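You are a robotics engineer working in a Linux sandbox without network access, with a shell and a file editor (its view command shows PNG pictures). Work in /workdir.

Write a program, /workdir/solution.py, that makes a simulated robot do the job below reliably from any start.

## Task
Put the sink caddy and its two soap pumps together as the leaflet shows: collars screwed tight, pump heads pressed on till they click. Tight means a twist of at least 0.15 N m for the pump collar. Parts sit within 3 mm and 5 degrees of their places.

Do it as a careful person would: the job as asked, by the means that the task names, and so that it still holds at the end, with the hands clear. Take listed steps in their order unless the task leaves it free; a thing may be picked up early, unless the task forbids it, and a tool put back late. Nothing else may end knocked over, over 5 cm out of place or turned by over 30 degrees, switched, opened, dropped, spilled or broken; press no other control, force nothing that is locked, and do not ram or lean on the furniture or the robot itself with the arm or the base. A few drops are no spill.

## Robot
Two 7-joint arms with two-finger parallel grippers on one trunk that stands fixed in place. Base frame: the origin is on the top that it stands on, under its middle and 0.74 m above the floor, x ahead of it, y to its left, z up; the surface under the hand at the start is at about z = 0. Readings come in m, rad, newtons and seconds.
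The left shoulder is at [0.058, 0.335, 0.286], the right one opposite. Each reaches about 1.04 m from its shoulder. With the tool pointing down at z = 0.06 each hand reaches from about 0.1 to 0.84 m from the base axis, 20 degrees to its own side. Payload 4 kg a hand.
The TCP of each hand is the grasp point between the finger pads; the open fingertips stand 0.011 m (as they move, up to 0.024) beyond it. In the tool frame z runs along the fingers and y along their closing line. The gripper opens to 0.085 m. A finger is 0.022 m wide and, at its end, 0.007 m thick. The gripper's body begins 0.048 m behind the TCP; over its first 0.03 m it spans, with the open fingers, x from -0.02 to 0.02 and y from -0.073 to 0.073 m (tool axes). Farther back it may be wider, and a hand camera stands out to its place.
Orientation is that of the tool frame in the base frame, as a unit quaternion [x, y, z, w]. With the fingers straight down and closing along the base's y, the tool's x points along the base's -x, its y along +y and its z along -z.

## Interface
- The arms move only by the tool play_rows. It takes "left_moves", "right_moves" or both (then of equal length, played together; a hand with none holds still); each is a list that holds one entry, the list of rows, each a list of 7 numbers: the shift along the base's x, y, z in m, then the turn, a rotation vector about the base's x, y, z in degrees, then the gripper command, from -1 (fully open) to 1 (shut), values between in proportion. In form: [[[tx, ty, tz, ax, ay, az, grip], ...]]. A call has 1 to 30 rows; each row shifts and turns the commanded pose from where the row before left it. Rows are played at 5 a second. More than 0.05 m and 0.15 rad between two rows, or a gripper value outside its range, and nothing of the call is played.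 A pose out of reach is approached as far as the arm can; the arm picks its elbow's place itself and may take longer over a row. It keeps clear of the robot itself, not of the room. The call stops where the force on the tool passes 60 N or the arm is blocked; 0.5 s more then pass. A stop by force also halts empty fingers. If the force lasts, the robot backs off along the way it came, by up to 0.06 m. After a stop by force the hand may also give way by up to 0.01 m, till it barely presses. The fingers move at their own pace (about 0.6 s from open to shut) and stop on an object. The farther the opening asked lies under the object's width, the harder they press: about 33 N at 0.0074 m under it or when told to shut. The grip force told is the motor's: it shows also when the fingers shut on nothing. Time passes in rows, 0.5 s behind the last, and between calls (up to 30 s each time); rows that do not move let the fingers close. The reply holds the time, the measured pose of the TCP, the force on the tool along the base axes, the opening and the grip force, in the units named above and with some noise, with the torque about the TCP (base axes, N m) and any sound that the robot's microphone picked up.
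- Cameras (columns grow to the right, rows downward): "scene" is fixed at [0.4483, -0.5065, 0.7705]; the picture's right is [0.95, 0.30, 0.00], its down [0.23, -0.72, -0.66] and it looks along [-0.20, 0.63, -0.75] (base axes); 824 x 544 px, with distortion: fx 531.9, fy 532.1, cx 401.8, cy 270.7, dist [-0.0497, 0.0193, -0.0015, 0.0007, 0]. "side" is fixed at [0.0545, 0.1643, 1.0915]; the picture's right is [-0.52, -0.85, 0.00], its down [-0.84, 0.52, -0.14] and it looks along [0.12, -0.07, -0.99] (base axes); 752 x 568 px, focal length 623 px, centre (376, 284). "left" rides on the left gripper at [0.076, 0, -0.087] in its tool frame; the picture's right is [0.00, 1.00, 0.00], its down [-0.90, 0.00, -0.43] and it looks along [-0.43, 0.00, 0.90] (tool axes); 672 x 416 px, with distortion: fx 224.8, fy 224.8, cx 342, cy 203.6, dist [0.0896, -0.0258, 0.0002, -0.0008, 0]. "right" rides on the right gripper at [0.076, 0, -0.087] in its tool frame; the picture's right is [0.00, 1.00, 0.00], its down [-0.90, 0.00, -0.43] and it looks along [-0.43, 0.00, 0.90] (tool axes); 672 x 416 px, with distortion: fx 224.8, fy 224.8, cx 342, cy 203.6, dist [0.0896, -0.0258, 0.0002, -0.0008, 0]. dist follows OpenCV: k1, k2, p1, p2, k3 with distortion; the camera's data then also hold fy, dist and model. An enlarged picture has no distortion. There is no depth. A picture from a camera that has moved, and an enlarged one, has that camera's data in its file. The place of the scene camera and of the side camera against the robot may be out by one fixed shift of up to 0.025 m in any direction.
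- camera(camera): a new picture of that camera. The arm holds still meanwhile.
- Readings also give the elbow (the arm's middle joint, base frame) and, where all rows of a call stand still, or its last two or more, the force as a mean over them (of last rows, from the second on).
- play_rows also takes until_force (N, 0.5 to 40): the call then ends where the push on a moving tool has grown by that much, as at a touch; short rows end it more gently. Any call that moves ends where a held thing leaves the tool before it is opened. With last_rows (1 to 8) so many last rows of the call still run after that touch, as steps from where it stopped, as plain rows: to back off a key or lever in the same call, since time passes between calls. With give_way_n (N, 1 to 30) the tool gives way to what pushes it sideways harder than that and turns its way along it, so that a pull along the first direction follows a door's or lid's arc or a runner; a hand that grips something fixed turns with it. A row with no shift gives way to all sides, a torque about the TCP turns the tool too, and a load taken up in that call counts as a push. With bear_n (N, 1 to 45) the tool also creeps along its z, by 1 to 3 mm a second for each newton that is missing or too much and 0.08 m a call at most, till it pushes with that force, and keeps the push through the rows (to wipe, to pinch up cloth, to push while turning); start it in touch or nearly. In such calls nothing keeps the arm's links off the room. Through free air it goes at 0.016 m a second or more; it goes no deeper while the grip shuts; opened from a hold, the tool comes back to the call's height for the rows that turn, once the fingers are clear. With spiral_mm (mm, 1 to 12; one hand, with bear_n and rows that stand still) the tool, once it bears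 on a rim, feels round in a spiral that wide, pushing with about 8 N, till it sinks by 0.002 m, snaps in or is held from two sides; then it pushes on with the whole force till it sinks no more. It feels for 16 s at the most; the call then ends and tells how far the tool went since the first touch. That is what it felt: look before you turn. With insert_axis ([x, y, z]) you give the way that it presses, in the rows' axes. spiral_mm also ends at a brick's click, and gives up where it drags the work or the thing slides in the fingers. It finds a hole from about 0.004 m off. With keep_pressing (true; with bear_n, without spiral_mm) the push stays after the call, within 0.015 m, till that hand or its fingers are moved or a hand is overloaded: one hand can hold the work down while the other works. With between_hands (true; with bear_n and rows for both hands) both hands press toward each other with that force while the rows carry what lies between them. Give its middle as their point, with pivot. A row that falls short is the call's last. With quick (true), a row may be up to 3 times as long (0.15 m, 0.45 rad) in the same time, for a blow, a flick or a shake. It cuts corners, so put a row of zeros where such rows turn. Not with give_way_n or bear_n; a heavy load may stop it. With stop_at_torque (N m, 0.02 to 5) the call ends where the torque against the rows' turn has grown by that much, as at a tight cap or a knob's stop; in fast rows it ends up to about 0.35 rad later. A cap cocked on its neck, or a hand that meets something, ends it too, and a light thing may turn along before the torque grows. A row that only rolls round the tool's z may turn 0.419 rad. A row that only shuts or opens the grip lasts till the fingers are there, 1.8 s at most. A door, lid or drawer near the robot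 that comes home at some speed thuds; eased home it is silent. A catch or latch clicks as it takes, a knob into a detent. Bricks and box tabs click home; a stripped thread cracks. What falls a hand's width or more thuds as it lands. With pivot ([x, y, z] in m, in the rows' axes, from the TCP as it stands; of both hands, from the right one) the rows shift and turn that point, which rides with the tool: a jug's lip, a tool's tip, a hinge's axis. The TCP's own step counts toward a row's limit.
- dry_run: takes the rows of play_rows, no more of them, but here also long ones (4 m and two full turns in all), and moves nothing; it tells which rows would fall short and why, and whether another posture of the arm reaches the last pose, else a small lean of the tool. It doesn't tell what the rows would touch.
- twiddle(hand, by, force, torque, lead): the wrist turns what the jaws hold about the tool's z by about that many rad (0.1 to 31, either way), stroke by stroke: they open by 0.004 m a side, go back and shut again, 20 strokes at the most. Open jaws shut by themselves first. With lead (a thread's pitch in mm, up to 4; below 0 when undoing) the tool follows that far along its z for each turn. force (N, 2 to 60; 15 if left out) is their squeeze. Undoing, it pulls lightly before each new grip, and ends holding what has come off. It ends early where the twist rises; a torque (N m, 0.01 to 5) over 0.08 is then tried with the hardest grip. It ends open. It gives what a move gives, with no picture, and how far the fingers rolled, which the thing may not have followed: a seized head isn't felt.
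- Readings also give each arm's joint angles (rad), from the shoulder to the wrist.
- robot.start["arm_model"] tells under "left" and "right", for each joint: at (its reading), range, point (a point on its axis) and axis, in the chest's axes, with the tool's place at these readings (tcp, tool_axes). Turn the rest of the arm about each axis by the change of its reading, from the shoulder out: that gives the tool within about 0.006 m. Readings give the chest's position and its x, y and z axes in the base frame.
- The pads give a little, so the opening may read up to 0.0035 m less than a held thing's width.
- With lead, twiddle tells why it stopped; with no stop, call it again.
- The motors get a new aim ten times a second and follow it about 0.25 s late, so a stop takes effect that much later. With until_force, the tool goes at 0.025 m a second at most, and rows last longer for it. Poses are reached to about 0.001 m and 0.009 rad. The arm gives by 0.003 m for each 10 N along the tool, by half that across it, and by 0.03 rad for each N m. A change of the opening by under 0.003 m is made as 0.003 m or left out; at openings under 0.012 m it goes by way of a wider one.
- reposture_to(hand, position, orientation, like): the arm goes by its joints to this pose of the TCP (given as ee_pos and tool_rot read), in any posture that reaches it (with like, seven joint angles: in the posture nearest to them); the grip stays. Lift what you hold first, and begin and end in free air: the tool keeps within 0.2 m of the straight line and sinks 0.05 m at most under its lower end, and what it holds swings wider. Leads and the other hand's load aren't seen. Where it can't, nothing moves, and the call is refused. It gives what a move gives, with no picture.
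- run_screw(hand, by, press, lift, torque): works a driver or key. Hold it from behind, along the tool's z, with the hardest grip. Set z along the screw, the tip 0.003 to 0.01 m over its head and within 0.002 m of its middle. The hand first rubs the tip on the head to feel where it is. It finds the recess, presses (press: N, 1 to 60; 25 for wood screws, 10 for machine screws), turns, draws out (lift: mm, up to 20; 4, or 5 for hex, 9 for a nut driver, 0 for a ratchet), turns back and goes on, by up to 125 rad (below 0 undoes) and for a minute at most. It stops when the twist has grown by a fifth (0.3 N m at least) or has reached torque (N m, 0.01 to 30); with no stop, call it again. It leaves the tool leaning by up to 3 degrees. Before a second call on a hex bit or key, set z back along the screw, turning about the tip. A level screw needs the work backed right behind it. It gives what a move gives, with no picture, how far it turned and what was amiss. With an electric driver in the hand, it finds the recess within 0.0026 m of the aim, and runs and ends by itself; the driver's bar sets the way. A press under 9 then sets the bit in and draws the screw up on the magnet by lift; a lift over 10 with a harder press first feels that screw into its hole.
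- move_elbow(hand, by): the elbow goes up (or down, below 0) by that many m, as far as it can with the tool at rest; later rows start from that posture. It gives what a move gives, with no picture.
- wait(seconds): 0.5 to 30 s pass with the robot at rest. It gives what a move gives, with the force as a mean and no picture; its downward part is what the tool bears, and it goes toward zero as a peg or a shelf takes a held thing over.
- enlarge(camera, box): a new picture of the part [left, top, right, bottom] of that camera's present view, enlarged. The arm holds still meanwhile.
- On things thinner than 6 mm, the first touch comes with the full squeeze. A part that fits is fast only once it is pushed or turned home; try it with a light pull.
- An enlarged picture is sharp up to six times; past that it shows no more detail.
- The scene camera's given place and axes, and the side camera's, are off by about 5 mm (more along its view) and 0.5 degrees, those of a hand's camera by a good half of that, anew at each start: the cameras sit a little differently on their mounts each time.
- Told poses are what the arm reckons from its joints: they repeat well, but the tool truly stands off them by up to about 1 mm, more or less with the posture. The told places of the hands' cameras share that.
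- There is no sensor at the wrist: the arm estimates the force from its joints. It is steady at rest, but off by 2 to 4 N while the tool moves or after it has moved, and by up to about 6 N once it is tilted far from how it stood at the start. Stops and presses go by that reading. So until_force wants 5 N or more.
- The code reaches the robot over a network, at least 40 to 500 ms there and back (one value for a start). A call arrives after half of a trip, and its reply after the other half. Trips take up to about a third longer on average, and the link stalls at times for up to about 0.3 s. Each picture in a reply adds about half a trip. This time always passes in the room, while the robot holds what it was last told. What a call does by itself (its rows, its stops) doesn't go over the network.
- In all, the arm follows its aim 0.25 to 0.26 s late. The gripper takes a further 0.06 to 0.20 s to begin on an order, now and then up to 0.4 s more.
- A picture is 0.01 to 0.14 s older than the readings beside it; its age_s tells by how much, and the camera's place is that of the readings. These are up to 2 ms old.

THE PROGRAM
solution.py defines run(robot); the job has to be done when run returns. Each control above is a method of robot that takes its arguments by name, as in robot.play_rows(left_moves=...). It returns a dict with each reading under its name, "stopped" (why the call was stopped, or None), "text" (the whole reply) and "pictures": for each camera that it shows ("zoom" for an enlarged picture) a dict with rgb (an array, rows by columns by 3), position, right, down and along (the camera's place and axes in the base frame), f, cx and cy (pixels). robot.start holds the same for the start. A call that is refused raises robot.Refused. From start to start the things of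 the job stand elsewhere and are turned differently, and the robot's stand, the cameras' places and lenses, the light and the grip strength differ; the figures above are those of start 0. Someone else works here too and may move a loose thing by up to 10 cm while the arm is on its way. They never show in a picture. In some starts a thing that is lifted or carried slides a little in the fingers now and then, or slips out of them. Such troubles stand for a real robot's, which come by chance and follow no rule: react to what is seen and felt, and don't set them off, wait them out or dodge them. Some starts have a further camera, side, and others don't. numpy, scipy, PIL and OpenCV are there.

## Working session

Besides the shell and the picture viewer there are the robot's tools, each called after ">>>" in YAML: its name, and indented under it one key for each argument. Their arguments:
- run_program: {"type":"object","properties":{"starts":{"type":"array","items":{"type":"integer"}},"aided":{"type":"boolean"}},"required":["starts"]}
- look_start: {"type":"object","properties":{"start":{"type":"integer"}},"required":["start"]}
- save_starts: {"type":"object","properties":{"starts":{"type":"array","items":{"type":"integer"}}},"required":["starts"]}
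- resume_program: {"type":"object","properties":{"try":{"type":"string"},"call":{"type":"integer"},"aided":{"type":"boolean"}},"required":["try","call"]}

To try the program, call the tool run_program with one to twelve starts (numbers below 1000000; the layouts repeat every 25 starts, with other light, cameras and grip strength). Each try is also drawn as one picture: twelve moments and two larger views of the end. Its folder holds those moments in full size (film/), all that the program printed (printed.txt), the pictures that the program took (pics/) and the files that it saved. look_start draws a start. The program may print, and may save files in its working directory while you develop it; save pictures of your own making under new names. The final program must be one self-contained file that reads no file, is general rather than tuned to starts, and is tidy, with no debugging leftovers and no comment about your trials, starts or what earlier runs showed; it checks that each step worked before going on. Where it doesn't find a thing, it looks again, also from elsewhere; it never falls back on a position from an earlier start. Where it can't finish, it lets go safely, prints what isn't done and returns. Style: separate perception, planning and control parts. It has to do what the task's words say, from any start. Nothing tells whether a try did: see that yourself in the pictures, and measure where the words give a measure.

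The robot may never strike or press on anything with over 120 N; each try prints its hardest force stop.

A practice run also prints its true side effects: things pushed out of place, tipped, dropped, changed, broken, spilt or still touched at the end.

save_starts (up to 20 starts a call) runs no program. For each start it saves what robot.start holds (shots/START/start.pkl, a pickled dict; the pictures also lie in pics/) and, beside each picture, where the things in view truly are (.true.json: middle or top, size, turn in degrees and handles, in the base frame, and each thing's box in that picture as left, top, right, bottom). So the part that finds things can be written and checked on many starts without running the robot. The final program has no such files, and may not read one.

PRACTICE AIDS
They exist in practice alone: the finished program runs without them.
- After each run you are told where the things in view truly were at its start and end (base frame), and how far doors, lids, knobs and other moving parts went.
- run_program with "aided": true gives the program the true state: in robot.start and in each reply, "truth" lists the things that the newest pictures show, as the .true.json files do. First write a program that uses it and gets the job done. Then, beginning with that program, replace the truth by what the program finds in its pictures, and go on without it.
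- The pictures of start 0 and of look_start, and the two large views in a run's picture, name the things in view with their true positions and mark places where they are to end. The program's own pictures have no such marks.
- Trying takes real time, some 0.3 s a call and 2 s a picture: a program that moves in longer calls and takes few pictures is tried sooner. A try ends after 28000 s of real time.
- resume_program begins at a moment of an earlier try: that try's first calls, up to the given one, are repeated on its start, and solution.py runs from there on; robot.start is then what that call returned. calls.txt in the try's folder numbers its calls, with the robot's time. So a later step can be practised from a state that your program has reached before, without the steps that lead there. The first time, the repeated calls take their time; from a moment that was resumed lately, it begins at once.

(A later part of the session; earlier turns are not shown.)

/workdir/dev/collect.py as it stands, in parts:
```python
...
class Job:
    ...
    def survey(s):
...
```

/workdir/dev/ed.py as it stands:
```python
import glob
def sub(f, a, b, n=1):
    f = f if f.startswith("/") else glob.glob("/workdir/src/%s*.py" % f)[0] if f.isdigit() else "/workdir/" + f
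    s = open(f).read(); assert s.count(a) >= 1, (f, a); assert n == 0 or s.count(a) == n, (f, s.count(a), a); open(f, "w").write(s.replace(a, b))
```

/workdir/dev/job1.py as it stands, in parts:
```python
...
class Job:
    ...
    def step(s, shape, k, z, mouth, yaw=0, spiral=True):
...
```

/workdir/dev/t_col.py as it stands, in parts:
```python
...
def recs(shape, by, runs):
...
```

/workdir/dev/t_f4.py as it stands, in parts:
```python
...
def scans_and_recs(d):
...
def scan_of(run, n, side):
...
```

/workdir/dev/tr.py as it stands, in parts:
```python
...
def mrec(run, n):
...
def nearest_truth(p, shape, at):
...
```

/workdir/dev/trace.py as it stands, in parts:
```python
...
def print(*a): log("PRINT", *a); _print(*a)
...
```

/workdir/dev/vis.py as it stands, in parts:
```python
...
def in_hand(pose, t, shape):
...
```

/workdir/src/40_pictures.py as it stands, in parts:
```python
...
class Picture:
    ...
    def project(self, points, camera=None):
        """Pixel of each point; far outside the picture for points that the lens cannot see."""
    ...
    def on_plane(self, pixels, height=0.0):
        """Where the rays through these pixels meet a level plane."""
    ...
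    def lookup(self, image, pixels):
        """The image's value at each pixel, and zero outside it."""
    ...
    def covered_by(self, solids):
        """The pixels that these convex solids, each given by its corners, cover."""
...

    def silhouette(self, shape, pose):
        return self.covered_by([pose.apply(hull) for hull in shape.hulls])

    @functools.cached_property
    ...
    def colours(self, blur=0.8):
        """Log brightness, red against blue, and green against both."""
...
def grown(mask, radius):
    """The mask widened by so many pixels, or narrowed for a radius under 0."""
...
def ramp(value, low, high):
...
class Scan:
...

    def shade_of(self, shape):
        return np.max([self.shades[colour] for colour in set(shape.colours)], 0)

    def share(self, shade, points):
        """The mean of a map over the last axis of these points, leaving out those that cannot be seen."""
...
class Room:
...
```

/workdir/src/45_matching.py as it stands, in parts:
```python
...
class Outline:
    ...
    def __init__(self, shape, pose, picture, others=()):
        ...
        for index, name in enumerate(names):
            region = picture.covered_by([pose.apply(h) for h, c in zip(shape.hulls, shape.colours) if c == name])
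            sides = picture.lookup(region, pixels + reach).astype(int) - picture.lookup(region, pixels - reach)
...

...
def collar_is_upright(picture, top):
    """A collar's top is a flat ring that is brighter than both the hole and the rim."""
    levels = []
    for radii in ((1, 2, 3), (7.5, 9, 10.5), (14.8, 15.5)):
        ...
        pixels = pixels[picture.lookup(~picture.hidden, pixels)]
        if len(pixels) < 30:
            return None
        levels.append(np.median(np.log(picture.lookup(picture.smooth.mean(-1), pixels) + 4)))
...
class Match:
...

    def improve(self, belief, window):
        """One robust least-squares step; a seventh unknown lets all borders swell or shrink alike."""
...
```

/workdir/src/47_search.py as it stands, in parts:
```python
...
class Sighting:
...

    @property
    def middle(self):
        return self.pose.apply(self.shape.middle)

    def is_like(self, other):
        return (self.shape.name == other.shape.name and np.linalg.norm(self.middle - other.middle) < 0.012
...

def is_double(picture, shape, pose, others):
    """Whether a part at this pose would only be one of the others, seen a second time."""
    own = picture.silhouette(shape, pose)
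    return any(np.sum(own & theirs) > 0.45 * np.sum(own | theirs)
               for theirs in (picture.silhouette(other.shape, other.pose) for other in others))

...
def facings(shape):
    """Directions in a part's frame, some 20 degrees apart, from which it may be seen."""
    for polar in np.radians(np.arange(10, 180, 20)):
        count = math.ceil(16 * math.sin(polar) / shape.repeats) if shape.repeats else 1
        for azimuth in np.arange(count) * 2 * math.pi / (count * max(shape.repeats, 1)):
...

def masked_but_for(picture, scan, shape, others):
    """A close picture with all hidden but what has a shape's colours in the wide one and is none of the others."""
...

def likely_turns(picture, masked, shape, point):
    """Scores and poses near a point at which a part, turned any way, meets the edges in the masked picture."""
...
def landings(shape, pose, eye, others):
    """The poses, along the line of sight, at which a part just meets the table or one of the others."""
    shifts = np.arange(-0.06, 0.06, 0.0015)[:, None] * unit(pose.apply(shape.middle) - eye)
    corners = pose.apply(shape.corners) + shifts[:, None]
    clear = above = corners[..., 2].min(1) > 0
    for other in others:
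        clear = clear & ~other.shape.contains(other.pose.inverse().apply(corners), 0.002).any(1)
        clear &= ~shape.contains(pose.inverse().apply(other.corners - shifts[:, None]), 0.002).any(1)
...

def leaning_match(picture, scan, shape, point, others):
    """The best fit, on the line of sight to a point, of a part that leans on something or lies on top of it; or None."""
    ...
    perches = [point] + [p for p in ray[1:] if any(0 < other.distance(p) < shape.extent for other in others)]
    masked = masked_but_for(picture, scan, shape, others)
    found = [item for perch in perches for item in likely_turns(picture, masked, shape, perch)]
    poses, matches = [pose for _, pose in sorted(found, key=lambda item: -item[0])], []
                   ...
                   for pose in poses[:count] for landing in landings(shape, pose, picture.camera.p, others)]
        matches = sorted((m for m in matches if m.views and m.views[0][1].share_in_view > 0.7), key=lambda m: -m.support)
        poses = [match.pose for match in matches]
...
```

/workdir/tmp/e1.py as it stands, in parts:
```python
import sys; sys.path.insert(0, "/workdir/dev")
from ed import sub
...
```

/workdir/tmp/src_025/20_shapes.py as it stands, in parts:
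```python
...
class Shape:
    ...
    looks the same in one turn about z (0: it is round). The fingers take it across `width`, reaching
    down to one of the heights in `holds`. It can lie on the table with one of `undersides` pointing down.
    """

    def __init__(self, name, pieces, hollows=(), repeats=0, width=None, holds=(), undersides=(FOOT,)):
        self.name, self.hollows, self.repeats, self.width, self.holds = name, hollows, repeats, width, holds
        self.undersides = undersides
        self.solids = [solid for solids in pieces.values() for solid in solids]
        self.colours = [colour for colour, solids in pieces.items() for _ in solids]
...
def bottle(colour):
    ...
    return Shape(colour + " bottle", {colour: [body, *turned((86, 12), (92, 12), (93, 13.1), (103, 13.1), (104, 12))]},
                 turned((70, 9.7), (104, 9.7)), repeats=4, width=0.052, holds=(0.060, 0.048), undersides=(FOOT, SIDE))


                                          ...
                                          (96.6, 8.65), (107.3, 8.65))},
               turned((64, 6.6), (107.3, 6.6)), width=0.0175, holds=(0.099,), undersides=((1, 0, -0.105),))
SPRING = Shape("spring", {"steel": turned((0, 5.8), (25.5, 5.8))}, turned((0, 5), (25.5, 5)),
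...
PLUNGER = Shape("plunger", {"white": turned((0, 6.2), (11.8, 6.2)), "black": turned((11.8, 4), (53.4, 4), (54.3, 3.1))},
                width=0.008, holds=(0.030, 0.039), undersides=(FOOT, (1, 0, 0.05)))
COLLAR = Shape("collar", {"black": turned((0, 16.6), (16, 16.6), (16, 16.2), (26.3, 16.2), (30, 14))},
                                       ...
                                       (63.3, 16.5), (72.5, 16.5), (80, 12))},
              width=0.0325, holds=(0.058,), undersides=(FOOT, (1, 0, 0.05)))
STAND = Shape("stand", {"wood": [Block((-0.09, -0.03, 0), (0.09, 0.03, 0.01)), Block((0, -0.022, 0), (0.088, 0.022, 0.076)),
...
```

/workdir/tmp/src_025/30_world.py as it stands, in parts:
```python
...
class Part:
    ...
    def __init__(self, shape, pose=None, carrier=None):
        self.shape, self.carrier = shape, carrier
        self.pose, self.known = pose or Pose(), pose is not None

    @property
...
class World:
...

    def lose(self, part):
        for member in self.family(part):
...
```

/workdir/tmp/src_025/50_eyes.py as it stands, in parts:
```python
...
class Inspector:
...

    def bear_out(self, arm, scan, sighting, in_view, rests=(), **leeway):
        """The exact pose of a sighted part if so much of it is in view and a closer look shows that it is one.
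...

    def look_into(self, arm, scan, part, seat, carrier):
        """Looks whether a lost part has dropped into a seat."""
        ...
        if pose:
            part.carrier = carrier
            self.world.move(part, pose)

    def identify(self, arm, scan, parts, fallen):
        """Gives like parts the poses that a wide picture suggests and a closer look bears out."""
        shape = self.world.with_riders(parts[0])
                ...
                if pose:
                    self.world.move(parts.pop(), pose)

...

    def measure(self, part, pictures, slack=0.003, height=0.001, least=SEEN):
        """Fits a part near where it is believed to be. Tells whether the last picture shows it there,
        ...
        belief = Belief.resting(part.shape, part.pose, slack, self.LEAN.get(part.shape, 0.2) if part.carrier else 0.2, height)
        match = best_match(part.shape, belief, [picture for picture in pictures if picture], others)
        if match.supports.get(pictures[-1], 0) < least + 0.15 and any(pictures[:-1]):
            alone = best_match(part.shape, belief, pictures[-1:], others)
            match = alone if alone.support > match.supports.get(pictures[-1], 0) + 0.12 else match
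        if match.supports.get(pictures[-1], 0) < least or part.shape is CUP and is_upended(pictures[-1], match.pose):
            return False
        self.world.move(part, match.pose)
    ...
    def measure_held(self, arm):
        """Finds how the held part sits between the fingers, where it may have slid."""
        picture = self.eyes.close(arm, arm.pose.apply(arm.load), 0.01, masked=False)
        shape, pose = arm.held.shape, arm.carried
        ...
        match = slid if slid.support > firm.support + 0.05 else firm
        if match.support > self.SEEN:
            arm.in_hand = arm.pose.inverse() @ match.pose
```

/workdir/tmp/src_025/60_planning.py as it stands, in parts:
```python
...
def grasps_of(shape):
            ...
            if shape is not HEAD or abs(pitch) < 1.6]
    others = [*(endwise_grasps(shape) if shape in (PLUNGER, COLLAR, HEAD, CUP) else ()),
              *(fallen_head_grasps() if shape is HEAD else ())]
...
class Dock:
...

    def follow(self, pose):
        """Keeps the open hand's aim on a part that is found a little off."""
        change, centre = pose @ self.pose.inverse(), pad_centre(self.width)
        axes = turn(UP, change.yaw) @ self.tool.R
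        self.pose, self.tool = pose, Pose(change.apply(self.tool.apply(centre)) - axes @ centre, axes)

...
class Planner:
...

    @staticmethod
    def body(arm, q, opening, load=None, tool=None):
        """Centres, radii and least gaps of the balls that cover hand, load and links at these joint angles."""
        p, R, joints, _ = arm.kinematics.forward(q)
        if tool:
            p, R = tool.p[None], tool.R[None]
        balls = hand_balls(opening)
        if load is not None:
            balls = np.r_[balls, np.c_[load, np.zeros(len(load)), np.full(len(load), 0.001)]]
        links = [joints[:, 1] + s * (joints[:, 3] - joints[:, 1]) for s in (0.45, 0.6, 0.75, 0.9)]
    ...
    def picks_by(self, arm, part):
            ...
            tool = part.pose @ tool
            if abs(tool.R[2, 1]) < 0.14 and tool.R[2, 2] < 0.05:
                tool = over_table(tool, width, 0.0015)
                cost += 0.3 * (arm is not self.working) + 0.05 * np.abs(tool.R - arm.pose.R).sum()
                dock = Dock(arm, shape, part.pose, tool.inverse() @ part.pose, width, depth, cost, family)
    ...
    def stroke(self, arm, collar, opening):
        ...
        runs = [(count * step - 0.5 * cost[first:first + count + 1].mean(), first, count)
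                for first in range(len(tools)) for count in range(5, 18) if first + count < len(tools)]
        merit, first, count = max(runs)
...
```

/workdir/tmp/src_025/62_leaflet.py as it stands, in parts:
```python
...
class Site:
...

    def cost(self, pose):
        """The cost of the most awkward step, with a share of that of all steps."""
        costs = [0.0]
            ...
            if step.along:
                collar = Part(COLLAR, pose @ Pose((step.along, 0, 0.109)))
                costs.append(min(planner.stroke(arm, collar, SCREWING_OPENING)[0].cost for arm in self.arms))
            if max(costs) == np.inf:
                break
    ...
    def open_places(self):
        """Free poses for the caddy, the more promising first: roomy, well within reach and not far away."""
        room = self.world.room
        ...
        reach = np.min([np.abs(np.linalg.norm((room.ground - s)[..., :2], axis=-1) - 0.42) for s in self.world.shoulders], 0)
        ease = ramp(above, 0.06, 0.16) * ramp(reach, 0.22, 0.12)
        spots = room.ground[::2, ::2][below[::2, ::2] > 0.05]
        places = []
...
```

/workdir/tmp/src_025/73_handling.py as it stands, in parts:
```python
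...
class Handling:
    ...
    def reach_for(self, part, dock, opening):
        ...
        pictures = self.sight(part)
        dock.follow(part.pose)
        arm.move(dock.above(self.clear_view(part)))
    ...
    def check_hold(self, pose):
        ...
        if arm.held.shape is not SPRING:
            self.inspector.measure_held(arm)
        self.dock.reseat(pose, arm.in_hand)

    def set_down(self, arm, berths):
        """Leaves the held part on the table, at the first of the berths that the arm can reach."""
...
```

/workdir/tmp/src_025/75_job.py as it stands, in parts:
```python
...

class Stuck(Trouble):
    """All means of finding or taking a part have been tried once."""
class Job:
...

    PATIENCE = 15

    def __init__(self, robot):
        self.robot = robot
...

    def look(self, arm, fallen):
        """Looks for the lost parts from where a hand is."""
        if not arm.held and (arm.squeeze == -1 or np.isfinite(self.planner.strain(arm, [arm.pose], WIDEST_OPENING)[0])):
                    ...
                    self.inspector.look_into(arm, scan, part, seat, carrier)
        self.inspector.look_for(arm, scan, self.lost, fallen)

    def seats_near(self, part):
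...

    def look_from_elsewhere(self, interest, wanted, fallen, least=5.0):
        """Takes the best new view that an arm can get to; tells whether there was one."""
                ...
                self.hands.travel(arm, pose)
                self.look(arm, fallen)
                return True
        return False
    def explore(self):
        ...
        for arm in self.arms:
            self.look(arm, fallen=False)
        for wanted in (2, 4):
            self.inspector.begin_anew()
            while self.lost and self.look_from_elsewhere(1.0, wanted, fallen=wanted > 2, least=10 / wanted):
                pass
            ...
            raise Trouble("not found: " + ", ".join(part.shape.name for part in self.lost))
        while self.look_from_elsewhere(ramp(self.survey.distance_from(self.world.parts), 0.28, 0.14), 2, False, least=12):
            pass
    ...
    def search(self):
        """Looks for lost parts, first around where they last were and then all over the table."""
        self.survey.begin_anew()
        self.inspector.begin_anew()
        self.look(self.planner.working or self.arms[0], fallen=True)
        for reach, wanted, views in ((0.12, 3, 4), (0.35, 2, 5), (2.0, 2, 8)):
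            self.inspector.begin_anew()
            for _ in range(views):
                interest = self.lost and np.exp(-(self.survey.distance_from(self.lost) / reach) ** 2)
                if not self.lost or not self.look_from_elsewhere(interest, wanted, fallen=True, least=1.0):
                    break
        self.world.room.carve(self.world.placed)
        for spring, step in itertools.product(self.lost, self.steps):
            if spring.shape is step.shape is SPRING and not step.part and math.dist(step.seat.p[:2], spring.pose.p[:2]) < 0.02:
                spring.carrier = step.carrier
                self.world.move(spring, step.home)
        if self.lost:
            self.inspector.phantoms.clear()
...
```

```bash
cd /workdir; python3 - <<'EOF'
import sys; sys.path.insert(0, "/workdir/dev")
from ed import sub
s = open("src/47_search.py").read()
a, b = s.index("def masked_but_for"), s.index("def likely_turns")
s = s[:a] + '''def stray_patches(scan, shape, known):
    """The pixels of a wide picture that have one of a shape's colours and belong to none of the known parts."""
    theirs = [part.pose.apply(hull) for part in known
              for hull, colour in zip(part.shape.hulls, part.shape.colours) if colour in shape.colours]
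    return (scan.shade_of(shape) > 0.4) & ~grown(scan.picture.covered_by(theirs), 2) & ~scan.picture.hidden


def stray_spots(picture, patches, part):
    """Points of the table behind those patches that have a lost part's size, the ones near its last place first."""
    fall = part.middle * [1, 1, 0] + np.outer([0.02, 0.08, 0.15], UP)
    radius = 0.35 * part.shape.extent * picture.focal[0] / picture.camera.p[2]
    blobs = np.subtract(*(cv2.GaussianBlur(patches.astype(np.float32), (0, 0), k * radius) for k in (1, 2.5)))
    spots = []
    for row, column in np.argwhere((blobs == ndimage.maximum_filter(blobs, int(4 * radius))) & (blobs > 0.05)):
        spot = picture.on_plane([column, row], 0.015)[0]
        spots.append((blobs[row, column] * math.exp(-rod_distance(fall, picture.camera.p, spot).min() / 0.12), spot))
    return [spot for merit, spot in sorted(spots, key=lambda item: -item[0]) if merit > 0.02]


def masked_but_for(picture, wide, patches):
    """A close picture in which all is hidden but some patches of a wide one from the same place."""
    grid = np.moveaxis(np.indices(picture.size), 0, -1).transpose(1, 0, 2)
    masked = copy.copy(picture)
    masked.hidden = picture.hidden | ~wide.lookup(grown(patches, 2), wide.project(picture.on_plane(grid))).reshape(grid.shape[:2])
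    return masked


''' + s[b:]
open("src/47_search.py", "w").write(s)
sub("47", "def leaning_match(picture, scan, shape, point, others):", "def leaning_match(picture, masked, shape, point, others):")
sub("47", "    masked = masked_but_for(picture, scan, shape, others)\n", "")
sub("47", '''    shifts = np.arange(-0.06, 0.06, 0.0015)[:, None] * unit(pose.apply(shape.middle) - eye)
    corners = pose.apply(shape.corners) + shifts[:, None]
    clear = above = corners[..., 2].min(1) > 0
    for other in others:
''', '''    middle = pose.apply(shape.middle)
    shifts = np.arange(-0.06, 0.06, 0.0015)[:, None] * unit(middle - eye)
    corners = pose.apply(shape.corners) + shifts[:, None]
    clear = above = corners[..., 2].min(1) > 0
    for other in (other for other in others if other.distance(middle + shifts).min() < shape.extent):
''')
sub("47", '''def is_double(''', '''def tinted_share(scan, match):
    """How much of what a fit takes for the part has that part's colours in a wide picture."""
    picture, shown = scan.picture, match.pose.apply(match.lines.points)
    inside = grown(picture.silhouette(match.shape, match.pose) & picture.covered_by([shown]), -1) & ~picture.hidden
    return scan.shade_of(match.shape)[inside].sum() / max(inside.sum(), 1)


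def is_double(''')
sub("47", "if m.views and m.views[0][1].share_in_view > 0.7)", "if m.support and m.lines.share_in_view > 0.7)")
sub("45", '''    def improve(self, belief, window):''', '''    @property
    def lines(self):
        return self.views[-1][1]

    def improve(self, belief, window):''')
sub("45", '''    """A collar's top is a flat ring that is brighter than both the hole and the rim."""
    levels = []''', '''    """A collar's top is a flat ring that is brighter than both the rim and, unless it is on a pump, the hole."""
    levels = []''')
sub("45", "        if len(pixels) < 30:\n", "        if len(pixels) < 30 or top[2] > 0.1:\n")
s = open("src/50_eyes.py").read()
a, b = s.index("    def bear_out("), s.index("    def look_into(")
s = s[:a] + '''    def verdict(self, match, scan, picture, others, sure=SURE, tinted=0.15):
        """The pose that a fit gives, if a wide and a close picture leave no doubt that it shows the part."""
        shape, pose = match.shape, match.pose
        if (match.support < sure or tinted_share(scan, match) < tinted or is_double(picture, shape, pose, others)
                or shape is SPRING and not shows_coils(picture, pose)):
            return None
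        return pose @ Pose(2 * shape.middle, FINGERS_DOWN) if is_upended(picture, shape, pose) else pose

    def bear_out(self, arm, scan, sighting, in_view, rests=(), **leeway):
        """The exact pose of a sighted part if so much of it is in view and a closer look shows that it is one."""
        shape, others = sighting.shape, self.neighbours(sighting.middle)
        if not self.worth_a_look(sighting) or Outline(shape, sighting.pose, scan.picture, others).share_in_view < in_view:
            return None
        picture = self.eyes.close(arm, sighting.pose.apply(shape.corners), 0.03 if shape is HEAD else 0.02)
        if not picture:
            return None
        tolerance = max(0.0012, shape.extent / 40)
        match = best_match(shape, Belief.resting(shape, sighting.pose, **leeway), [picture], others, tolerance)
        for pose in rivals(shape, match.pose, rests) if match.support > 0.4 else ():
            rival = best_match(shape, Belief.resting(shape, pose, 0.005), [picture], others, 0.0016, tries=1)
            match = max(match, rival, key=lambda choice: choice.support)
        pose = self.verdict(match, scan, picture, others)
        if pose and match.lines.share_in_view > 0.9 * in_view:
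            return pose
        self.rejected.append(sighting)
        return None

''' + s[b:]
open("src/50_eyes.py", "w").write(s)
sub("50", '''    def measure(self, part, pictures,''', '''    def look_for_leaning(self, arm, scan, part):
        """Looks for a lost part that has come to rest against or on top of something."""
        shape, others = part.shape, self.world.placed
        patches = stray_patches(scan, shape, others)
        for spot in stray_spots(scan.picture, patches, part)[:3]:
            picture = self.eyes.close(arm, spot, 1.3 * shape.extent + 0.035)
            match = picture and leaning_match(picture, masked_but_for(picture, scan.picture, patches), shape, spot, others)
            pose = match and self.verdict(match, scan, picture, others, sure=0.56, tinted=0.5)
            if pose and self.worth_a_look(Sighting(shape, pose)):
                self.world.move(part, pose)
                part.leaning = True
                return

    def measure(self, part, pictures,''')
sub("50", '''        match = best_match(part.shape, belief, [picture for picture in pictures if picture], others)
        if match.supports.get(pictures[-1], 0) < least + 0.15 and any(pictures[:-1]):
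            alone = best_match(part.shape, belief, pictures[-1:], others)
            match = alone if alone.support > match.supports.get(pictures[-1], 0) + 0.12 else match
        if match.supports.get(pictures[-1], 0) < least or part.shape is CUP and is_upended(pictures[-1], match.pose):
''', '''        belief, tolerance = (Belief.loose(part.shape, part.pose, 0.003), 0.002) if part.leaning else (belief, 0.001)
        match = best_match(part.shape, belief, [picture for picture in pictures if picture], others, tolerance)
        if match.supports.get(pictures[-1], 0) < least + 0.15 and any(pictures[:-1]):
            alone = best_match(part.shape, belief, pictures[-1:], others, tolerance)
            match = alone if alone.support > match.supports.get(pictures[-1], 0) + 0.12 else match
        if match.supports.get(pictures[-1], 0) < least or is_upended(pictures[-1], part.shape, match.pose):
''')
sub("30", '''        self.pose, self.known = pose or Pose(), pose is not None
''', '''        self.pose, self.known, self.leaning = pose or Pose(), pose is not None, False
''')
sub("50", '''            part.carrier = carrier
            self.world.move(part, pose)
''', '''            self.world.settle(part, pose, carrier)
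''')
sub("50", "                    self.world.move(parts.pop(), pose)", "                    self.world.settle(parts.pop(), pose)")
sub("50", '''                self.world.move(part, pose)
                part.leaning = True
                return
''', '''                return self.world.settle(part, pose, leaning=True)
''')
sub("30", '''    def lose(self, part):''', '''    def settle(self, part, pose, carrier=None, leaning=False):
        """Notes that a part has come to rest: on the table, in a carrier, or `leaning` on something."""
        part.carrier, part.leaning = carrier, leaning
        self.move(part, pose)

    def lose(self, part):''')
sub("73", '''        part.carrier = carrier
        self.world.move(part, pose)
''', '''        self.world.settle(part, pose, carrier)
''')
sub("75", '''                spring.carrier = step.carrier
                self.world.move(spring, step.home)
''', '''                self.world.settle(spring, step.home, step.carrier)
''')
EOF
cat tmp/lean2.txt; cat > dev/t_held.py <<'EOF'
from t_col import *
for shape in (AMBER_BOTTLE, BARREL, PLUNGER, COLLAR, HEAD, CUP, BRUSH, CADDY):
    v = [(float(re.search(r"\['([0-9.]+)", line).group(1)), run[-2:], n) for run, n, line in recs(shape.name, ("measure_held",), sorted(glob.glob("/workdir/runs/025_*")))]
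    v = [max(a, b) for a, b in zip(v[::2], v[1::2])]
    print(shape.name, len(v), np.percentile([x[0] for x in v], [10, 50]), sorted(v)[:7])
EOF
cd dev; python3 t_held.py
```

```text
barrel 30 [(0.45, 0.77, False, '60', 103), (0.42, 0.69, False, '50', 118), (0.41, 0.7, False, '50', 117), (0.39, 0.77, False, '50', 107), (0.36, 0.99, False, '50', 140)]
collar 30 [(0.45, 1.0, False, '53', 249), (0.41, 0.59, True, '53', 228), (0.41, 0.06, False, '53', 299), (0.4, 0.0, False, '53', 297), (0.39, 0.91, False, '53', 243)]
amber bottle 12 [0.7  0.73] [(0.56, '55', 83), (0.7, '60', 85), (0.71, '53', 89), (0.72, '56', 66), (0.72, '57', 94), (0.73, '50', 85), (0.73, '58', 82)]
barrel 20 [0.72 0.8 ] [(0.52, '60', 110), (0.72, '53', 172), (0.72, '57', 112), (0.74, '59', 125), (0.76, '52', 80), (0.76, '58', 106), (0.77, '55', 109)]
plunger 57 [0.82 0.85] [(0.64, '52', 359), (0.74, '52', 172), (0.78, '53', 202), (0.81, '52', 162), (0.82, '52', 352), (0.82, '54', 257), (0.82, '57', 146)]
collar 37 [0.57 0.73] [(0.52, '50', 244), (0.54, '50', 232), (0.54, '50', 238), (0.56, '51', 231), (0.57, '50', 191), (0.57, '50', 198), (0.57, '50', 204)]
head 27 [0.13 0.76] [(0.11, '55', 269), (0.12, '55', 291), (0.13, '55', 277), (0.13, '55', 293), (0.15, '55', 273), (0.15, '55', 286), (0.16, '55', 282)]
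cup 15 [0.78 0.82] [(0.74, '60', 464), (0.77, '56', 253), (0.79, '51', 222), (0.79, '54', 359), (0.79, '59', 290), (0.8, '58', 264), (0.82, '53', 455)]
brush 15 [0.57 0.64] [(0.57, '60', 474), (0.57, '60', 480), (0.58, '59', 299), (0.61, '50', 264), (0.61, '57', 195), (0.62, '54', 372), (0.63, '58', 271)]
caddy 2 [0.08 0.38] [(0.0, '57', 88), (0.76, '61', 71)]
```

```bash
cd /workdir; python3 - <<'EOF'
import sys; sys.path.insert(0, "/workdir/dev")
from ed import sub
sub("50", '''        if match.support > self.SEEN:
            arm.in_hand = arm.pose.inverse() @ match.pose''', '''        for angle in np.radians(np.arange(-100, 101, 10)) if match.support < 0.4 else ():
            swung = Belief(grip @ Pose(R=turn([0, 1, 0], angle)) @ grip.inverse() @ pose, grip, [0.003, 0.0002, 0.004], [0.2, 4, swing])
            rival = best_match(shape, swung, [picture], tolerance=0.0015, tries=1)
            match = rival if rival.support > max(match.support, self.SURE) else match
        if match.support > self.SEEN:
            arm.in_hand = arm.pose.inverse() @ match.pose''')
sub("50", '''        """Finds how the held part sits between the fingers, where it may have slid."""
        picture = self.eyes.close(arm, arm.pose.apply(arm.load), 0.01, masked=False)''', '''        """Finds how the held part sits between the fingers, where it may have slid or swung."""
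        picture = self.eyes.close(arm, arm.pose.apply(arm.load), 0.012, masked=False)''')
sub("73", '''            self.inspector.measure_held(arm)
        self.dock.reseat(pose, arm.in_hand)''', '''            self.inspector.measure_held(arm)
        if arm.in_hand.R[:, 2] @ self.dock.in_hand.R[:, 2] < math.cos(0.14):
            raise Trouble(f"the {arm.held.shape.name} has swung in the fingers")
        self.dock.reseat(pose, arm.in_hand)''')
sub("73", "dock.follow(part.pose)", "dock.follow(part)", 2)
sub("60", '''    def follow(self, pose):
        """Keeps the open hand's aim on a part that is found a little off."""
        change, centre = pose @ self.pose.inverse(), pad_centre(self.width)
        axes = turn(UP, change.yaw) @ self.tool.R
        self.pose, self.tool = pose, Pose(change.apply(self.tool.apply(centre)) - axes @ centre, axes)''', '''    def follow(self, part):
        """Keeps the open hand's aim on a part that is found a little off."""
        change, centre = part.pose @ self.pose.inverse(), pad_centre(self.width)
        axes = (change.R if part.leaning else turn(UP, change.yaw)) @ self.tool.R
        self.pose, self.tool = part.pose, Pose(change.apply(self.tool.apply(centre)) - axes @ centre, axes)''')
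sub("60", '''            if abs(tool.R[2, 1]) < 0.14 and tool.R[2, 2] < 0.05:
                tool = over_table(tool, width, 0.0015)
''', '''            if abs(tool.R[2, 1]) < (0.7 if part.leaning else 0.14) and tool.R[2, 2] < 0.05:
                tool = over_table(tool, width, 0.0015)
''')
sub("60", '''    others = [*(endwise_grasps(shape)''', '''    rows += [(*pinch(UP * height, min(width / 2, 0.012), width, tool_axes(side, pitch)), 2.0, (height, pitch))
             for height, width in shape.waists for pitch in np.radians([90, -90, 70, -70, 110, -110]) for side in sides]
    others = [*(endwise_grasps(shape)''')
sub("20", '''    down to one of the heights in `holds`. It can lie on the table with one of `undersides` pointing down.
''', '''    down to one of the heights in `holds`; to shift it they may also take it at one of its `waists`, each a
    height and a width. It can lie on the table with one of `undersides` pointing down.
''')
sub("20", "repeats=0, width=None, holds=(), undersides=(FOOT,)):", "repeats=0, width=None, holds=(), waists=(), undersides=(FOOT,)):")
sub("20", "        self.undersides = undersides\n", "        self.waists, self.undersides = waists, undersides\n")
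sub("20", '''repeats=4, width=0.052, holds=(0.060, 0.048), undersides=(FOOT, SIDE))''', '''repeats=4, width=0.052, holds=(0.060, 0.048),
                 waists=((0.018, 0.052), (0.04, 0.052)), undersides=(FOOT, SIDE))''')
sub("20", '''width=0.0175, holds=(0.099,), undersides=((1, 0, -0.105),))''', '''width=0.0175, holds=(0.099,), waists=((0.075, 0.0175),),
               undersides=((1, 0, -0.105),))''')
sub("20", '''holds=(0.030, 0.039), undersides=(FOOT, (1, 0, 0.05)))''', '''holds=(0.030, 0.039), waists=((0.004, 0.0124),), undersides=(FOOT, (1, 0, 0.05)))''')
sub("20", '''holds=(0.058,), undersides=(FOOT, (1, 0, 0.05)))''', '''holds=(0.058,), waists=((0.031, 0.042),), undersides=(FOOT, (1, 0, 0.05)))''')
sub("60", "for count in range(5, 18) if first", "for count in range(3, 18) if first")
sub("62", '''                collar = Part(COLLAR, pose @ Pose((step.along, 0, 0.109)))
                costs.append(min(planner.stroke(arm, collar, SCREWING_OPENING)[0].cost for arm in self.arms))
''', '''                costs.append(min(self.screwing_cost(planner, arm, pose @ Pose((step.along, 0, 0.109))) for arm in self.arms))
''')
sub("62", '''    def cost(self, pose):
        """The cost of the most awkward''', '''    @staticmethod
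    def screwing_cost(planner, arm, pose):
        """The cost of turning a collar that may stand a little nearer or farther than at this pose."""
        outward = unit((pose.p - arm.kinematics.shoulder) * [1, 1, 0])
        collars = [Part(COLLAR, pose.shifted(0.01 * (side * outward - UP))) for side in (-1, 1)]
        return max(planner.stroke(arm, collar, SCREWING_OPENING)[0].cost for collar in collars)

    def cost(self, pose):
        """The cost of the most awkward''')
sub("62", '''        ease = ramp(above, 0.06, 0.16) * ramp(reach, 0.22, 0.12)
''', '''        inland = ndimage.distance_transform_edt(room.table, room.CELL)
        ease = ramp(above, 0.06, 0.16) * ramp(reach, 0.22, 0.12) * ramp(inland, -0.1, 0.16)
''')
sub("62", "roomy, well within reach and not far away.", "roomy, well within reach and the table, and not far away.")
sub("75", '''    def look(self, arm, fallen):
        """Looks for the lost parts from where a hand is."""''', '''    def look(self, arm, manner):
        """Looks, from where a hand is, for the lost parts that stand or have fallen in this or a simpler manner."""''')
sub("75", '''        self.inspector.look_for(arm, scan, self.lost, fallen)
''', '''        self.inspector.look_for(arm, scan, self.lost, fallen=manner >= LYING)
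        for part in self.lost if manner >= LEANING else ():
            if part.shape not in (CADDY, STAND):
                self.inspector.look_for_leaning(arm, scan, part)
''')
sub("75", "def look_from_elsewhere(self, interest, wanted, fallen, least=5.0):", "def look_from_elsewhere(self, interest, wanted, manner, least):")
sub("75", "                self.look(arm, fallen)\n", "                self.look(arm, manner)\n")
sub("75", "self.look(arm, fallen=False)\n        for wanted in (2, 4):", "self.look(arm, STANDING)\n        for wanted, manner in ((2, STANDING), (4, LYING)):")
sub("75", "wanted, fallen=wanted > 2, least=10 / wanted)", "wanted, manner, least=10 / wanted)")
sub("75", "0.28, 0.14), 2, False, least=12)", "0.28, 0.14), 2, STANDING, least=12)")
sub("75", '''        self.survey.begin_anew()
        self.inspector.begin_anew()
        self.look(self.planner.working or self.arms[0], fallen=True)
        for reach, wanted, views in ((0.12, 3, 4), (0.35, 2, 5), (2.0, 2, 8)):
            self.inspector.begin_anew()
            for _ in range(views):
                interest = self.lost and np.exp(-(self.survey.distance_from(self.lost) / reach) ** 2)
                if not self.lost or not self.look_from_elsewhere(interest, wanted, fallen=True, least=1.0):
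                    break
''', '''        self.survey.begin_anew()
        self.inspector.begin_anew()
        self.look(self.planner.working or self.arms[0], LYING)
        for reach, wanted, views, manner in self.SWEEPS:
            self.inspector.begin_anew()
            for _ in range(views):
                interest = self.lost and np.exp(-(self.survey.distance_from(self.lost) / reach) ** 2)
                if not self.lost or not self.look_from_elsewhere(interest, wanted, manner, least=1.0 / wanted ** 2):
                    break
''')
sub("75", '''    PATIENCE = 15
''', '''    PATIENCE = 15
    SWEEPS = ((0.12, 3, 3, LYING), (0.3, 2, 3, LYING), (0.12, 9, 5, LEANING), (2.0, 2, 9, LYING), (0.3, 9, 4, LEANING))
''')
sub("75", '''class Stuck(Trouble):''', '''STANDING, LYING, LEANING = range(3)


class Stuck(Trouble):''')
EOF
grep -n "def best_views" -A 8 src/65_views.py | head -12; cat tmp/lean2.txt
```

```text
46:    def best_views(self, interest, wanted, least=5.0):
47-        """Views, best first, that add at least so much, for an interest in each spot and a number of looks wanted."""
48-        room = self.world.room
49-        near_table = room.at(grown(room.table, 3), self.spots)
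50-        unknown = room.at(room.votes.sum(0) == 0, self.spots) & (self.spots @ room.wall[0] < room.wall[1])
51-        worth = interest * (near_table * (self.looks < wanted) * 0.4 ** self.looks + 0.1 * unknown * ~near_table)
52-        off_table = room.off_table(np.array([pose.p for _, pose, _ in self.options]))
53-        rated = []
54-        for index, (arm, pose, shown) in enumerate(self.options):
barrel 30 [(0.45, 0.77, False, '60', 103), (0.42, 0.69, False, '50', 118), (0.41, 0.7, False, '50', 117), (0.39, 0.77, False, '50', 107), (0.36, 0.99, False, '50', 140)]
collar 30 [(0.45, 1.0, False, '53', 249), (0.41, 0.59, True, '53', 228), (0.41, 0.06, False, '53', 299), (0.4, 0.0, False, '53', 297), (0.39, 0.91, False, '53', 243)]
plunger 30 [(0.78, 0.96, False, '52', 333), (0.69, 0.92, False, '57', 156), (0.66, 0.97, False, '57', 168), (0.64, 1.0, False, '57', 177), (0.52, 1.0, False, '52', 329)]
cup 1 [(0.54, 0.86, False, '54', 338)]
```

```bash
cd /workdir; python3 - <<'EOF'
import sys; sys.path.insert(0, "/workdir/dev")
from ed import sub
sub("75", '''    SWEEPS = ((0.12, 3, 3, LYING), (0.3, 2, 3, LYING), (0.12, 9, 5, LEANING), (2.0, 2, 9, LYING), (0.3, 9, 4, LEANING))
''', '')
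sub("75", '''        self.survey.begin_anew()
        self.inspector.begin_anew()
        self.look(self.planner.working or self.arms[0], LYING)
        for reach, wanted, views, manner in self.SWEEPS:
            self.inspector.begin_anew()
            for _ in range(views):
                interest = self.lost and np.exp(-(self.survey.distance_from(self.lost) / reach) ** 2)
                if not self.lost or not self.look_from_elsewhere(interest, wanted, manner, least=1.0 / wanted ** 2):
                    break
''', '''        self.inspector.begin_anew()
        self.look(self.planner.working or self.arms[0], LYING)
        self.sweep(LYING, (0.12, 3, 4), (0.35, 2, 5), (2.0, 2, 8))
        self.sweep(LEANING, (0.1, 6, 5), (0.3, 3, 4))
''')
sub("75", '''    def search(self):''', '''    def sweep(self, manner, *rounds):
        """Looks for lost parts in rounds, each with its reach, the looks wanted at each spot and its number of views."""
        self.survey.begin_anew()
        for reach, wanted, views in rounds:
            self.inspector.begin_anew()
            for _ in range(views):
                interest = self.lost and np.exp(-(self.survey.distance_from(self.lost) / reach) ** 2)
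                if not self.lost or not self.look_from_elsewhere(interest, wanted, manner, least=0.5):
                    break

    def search(self):''')
EOF
sleep 200; cat tmp/lean2.txt; ps aux | grep t_lean2 | head -2
```

```text
barrel 30 [(0.45, 0.77, False, '60', 103), (0.42, 0.69, False, '50', 118), (0.41, 0.7, False, '50', 117), (0.39, 0.77, False, '50', 107), (0.36, 0.99, False, '50', 140)]
collar 30 [(0.45, 1.0, False, '53', 249), (0.41, 0.59, True, '53', 228), (0.41, 0.06, False, '53', 299), (0.4, 0.0, False, '53', 297), (0.39, 0.91, False, '53', 243)]
plunger 30 [(0.78, 0.96, False, '52', 333), (0.69, 0.92, False, '57', 156), (0.66, 0.97, False, '57', 168), (0.64, 1.0, False, '57', 177), (0.52, 1.0, False, '52', 329)]
cup 1 [(0.54, 0.86, False, '54', 338)]
head 30 [(0.48, 0.67, False, '52', 268), (0.44, 0.85, False, '60', 362), (0.43, 0.94, False, '60', 285), (0.43, 0.88, False, '60', 221), (0.39, 0.55, False, '60', 407)]
bottle 2 [(0.63, 0.89, False, '54', 121), (0.35, 0.76, False, '54', 122)]
agent     9693  0.0  0.0   4320  2612 ?        S    09:26   0:00 grep t_lean2
```

```bash
cd /workdir; sleep 45; cat tmp/lean2.txt | tail -1; ls -la tmp/m2.png
```

```text
brush 30 [(0.41, 0.9, False, '55', 378), (0.35, 0.5, False, '61', 306), (0.34, 0.76, False, '55', 359), (0.34, 0.47, True, '61', 296), (0.34, 0.33, True, '55', 339)]
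-rw-r--r-- 1 agent agent 513407 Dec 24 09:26 tmp/m2.png
```

View /workdir/tmp/m2.png

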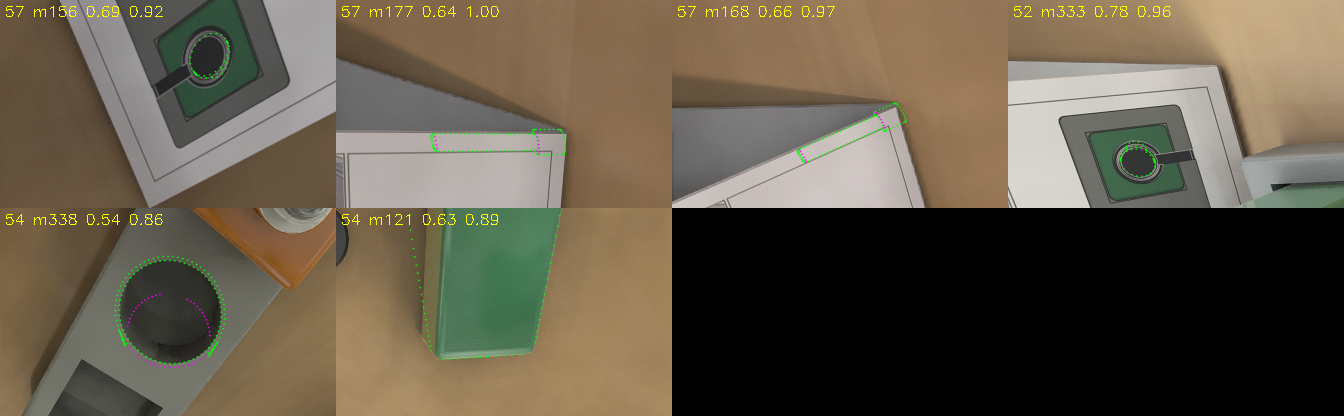

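```bash
cd /workdir; python3 - <<'EOF'
import sys; sys.path.insert(0, "/workdir/dev")
from ed import sub
sub("47", '''    picture, shown = scan.picture, match.pose.apply(match.lines.points)
    inside = grown(picture.silhouette(match.shape, match.pose) & picture.covered_by([shown]), -1) & ~picture.hidden
    return scan.shade_of(match.shape)[inside].sum() / max(inside.sum(), 1)
''', '''    picture, shape, pose = scan.picture, match.shape, match.pose
    inside = grown(picture.silhouette(shape, pose) & picture.covered_by([pose.apply(match.lines.points)]), -1) & ~picture.hidden
    tint = np.max([scan.shades[colour] * picture.silhouette(shape, pose, [colour]) for colour in set(shape.colours)], 0)
    return tint[inside].sum() / max(inside.sum(), 1)
''')
sub("40", '''    def silhouette(self, shape, pose):
        return self.covered_by([pose.apply(hull) for hull in shape.hulls])
''', '''    def silhouette(self, shape, pose, colours=None):
        """The pixels that a shape covers, or its pieces of some colours."""
        return self.covered_by([pose.apply(hull) for hull, colour in zip(shape.hulls, shape.colours)
                                if colour in (colours or shape.colours)])
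''')
sub("45", "picture.covered_by([pose.apply(h) for h, c in zip(shape.hulls, shape.colours) if c == name])", "picture.silhouette(shape, pose, [name])")
sub("40", '''    def shade_of(self, shape):
        return np.max([self.shades[colour] for colour in set(shape.colours)], 0)

''', '')
sub("47", '''    theirs = [part.pose.apply(hull) for part in known
              for hull, colour in zip(part.shape.hulls, part.shape.colours) if colour in shape.colours]
    return (scan.shade_of(shape) > 0.4) & ~grown(scan.picture.covered_by(theirs), 2) & ~scan.picture.hidden
''', '''    theirs = np.any([scan.picture.silhouette(part.shape, part.pose, shape.colours) for part in known], 0)
    return np.any([scan.shades[colour] > 0.4 for colour in set(shape.colours)], 0) & ~grown(theirs, 2) & ~scan.picture.hidden
''')
sub("47", '''    """Directions in a part's frame, some 20 degrees apart, from which it may be seen."""
    for polar in np.radians(np.arange(10, 180, 20)):
''', '''    """Directions in a part's frame, some 20 degrees apart, from which it can be told: a slender one not end on."""
    for polar in np.radians(np.arange(30, 160, 20) if shape.height > 3 * shape.width else np.arange(10, 180, 20)):
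''')
EOF
cat > dev/t_ver.py <<'EOF'
"""replay bear_out's decisions on recorded pictures with the present code"""
from t_f4 import *
class E:
    def close(s, *a, **k): return s.p
    def scan(s): pass
tot = {}
for dd in sorted(glob.glob("/workdir/runs/025_*"))[int(sys.argv[1])::2]:
    run = dd.split("/")[-1]; seen = set()
    for scan, n, name, sup, call in scans_and_recs(dd):
        d = mrec(run, n); shape, p = d["shape"], d["pics"][-1]
        if p.n in seen: continue
        seen.add(p.n)
        if sup < 0.4 or name in ("stand",): continue
        ins = Inspector(E(), World([], None, d["others"])); ins.eyes.p = p; ins.worth_a_look = lambda s: True; ins.neighbours = lambda *a: d["others"]
        seat = d["belief"].spread[2] > 0.002; fallen = call > 110
        lee = dict(slack=0.002, lean=1.5, height=0.003) if seat else dict(slack=max(0.005, shape.extent / 14))
        pose = ins.bear_out(None, scan_of(run, *scan), Sighting(shape, d["belief"].pose), 0.12 if seat else 0.6, () if seat else shape.rests if fallen else shape.rests[:1], **lee)
        mid = (pose or d["pose"]).apply(shape.middle); t = nearest_truth(p, shape, mid); err = np.linalg.norm(t["centre"] - mid) if t else 9
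        near = err < (0.016 if shape is HEAD else 0.006); right = near and pose is not None and abs(t.get("tilt", 0) - math.degrees(pose.lean)) < 20
        kind = "ok" if right else "FALSE" if pose else "missed" if near else "rejected"; tot[kind] = tot.get(kind, 0) + 1
        if kind in ("FALSE", "missed"): print(kind, run[-2:], "m%d" % n, name, "was %.2f" % sup, "err %.0f" % (1000 * err), "tilt", t and t.get("tilt"), pose and "%.0f" % math.degrees(pose.lean), "seat" * int(seat), flush=True)
print(tot)
EOF
cd dev; export OMP_NUM_THREADS=1; python3 t_ver.py 0 > ../tmp/ver0.txt 2>&1 & cd /workdir/dev; python3 t_ver.py 1 > ../tmp/ver1.txt 2>&1; wait; cat ../tmp/ver0.txt ../tmp/ver1.txt
```

```text
missed 50 m170 collar was 0.56 err 1 tilt 180 None 
FALSE 52 m84 spring was 0.75 err 1 tilt 180 0 
FALSE 52 m335 plunger was 0.52 err 358 tilt 93 92 
missed 56 m259 brush was 0.84 err 2 tilt 0 None seat
missed 60 m114 spring was 0.50 err 1 tilt 90 None 
{'rejected': 20, 'ok': 101, 'missed': 3, 'FALSE': 2}
FALSE 51 m78 amber bottle was 0.45 err 17 tilt 90 90 
missed 51 m102 spring was 0.46 err 1 tilt 90 None 
missed 51 m143 collar was 0.48 err 1 tilt 180 None 
FALSE 61 m46 head was 0.73 err 17 tilt 0 0 
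missed 61 m63 spring was 0.60 err 3 tilt 0 None 
FALSE 61 m129 plunger was 0.64 err 7 tilt 108 94 
{'ok': 95, 'rejected': 22, 'FALSE': 3, 'missed': 3}
```

```bash
cd /workdir; python3 - <<'EOF'
import sys; sys.path.insert(0, "/workdir/dev")
from ed import sub
sub("47", '''    """Whether a part at this pose would only be one of the others, seen a second time."""
    own = picture.silhouette(shape, pose)
    return any(np.sum(own & theirs) > 0.45 * np.sum(own | theirs)
               for theirs in (picture.silhouette(other.shape, other.pose) for other in others))''', '''    """Whether a part at this pose would only be its like among the others, seen a second time."""
    own = picture.silhouette(shape, pose)
    return any(np.sum(own & theirs) > 0.45 * np.sum(own | theirs)
               for theirs in (picture.silhouette(shape, other.pose) for other in others if other.shape is shape))''')
EOF
cd dev; python3 v.py 52:m335 51:m78 50:m170 61:m129 51:m102 60:m114; grep -n "m07[6-9]\|m08[0-3]" ../runs/025_start51/log.txt | cut -c1-170
```

```text
91:  210   32   80    90    m076 measure amber bottle sup ['0.81'] change 0.5 -1.2 0.5 -0.2 -0.0 0.3 err 0.4 0.3 0.3 yaw 0.4 tilt 0.3/0
92:  213   32   83    92    m077 measure amber bottle sup ['0.83', '0.66'] change 0.1 0.0 0.1 -0.1 0.0 0.2 err 0.3 0.3 0.5 yaw 0.6 tilt 0.3/0
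100:  243   33  100   114    m078 bear_out amber bottle sup ['0.45'] change 0.4 1.8 0.1 0.0 0.3 -2.1 true tilt 90 centre err [12.2489 12.0685  0.2004]
101:  244   33  101   114    m079 bear_out amber bottle sup ['0.26'] change -0.3 0.9 0.1 0.0 -0.0 11.2 true tilt 90 centre err [-7.9505 -9.5814 26.0585]
102:  246   34  102   114    m080 bear_out amber bottle sup ['0.23'] change -6.8 -0.7 0.1 0.0 0.2 -9.7 true tilt 90 centre err [-32.314  -32.5047   0.1684]
104:  253   34  106   120    m081 bear_out amber bottle sup ['0.71'] change -1.4 2.3 0.2 0.0 -0.4 -2.0 true tilt 90 centre err [ 0.3275 -0.2319  0.3195]
109:  273   36  114   140    m082 measure collar sup ['0.61'] change 0.9 0.4 0.8 0.0 0.0 -0.0 err -0.5 -0.3 0.7 yaw 0.0 tilt 0.0/0
110:  277   36  117   143    m083 measure collar sup ['0.62', '0.64'] change 0.1 -0.0 0.3 0.1 0.1 0.0 err -0.4 -0.2 1.0 yaw 0.0 tilt 0.1/0
```

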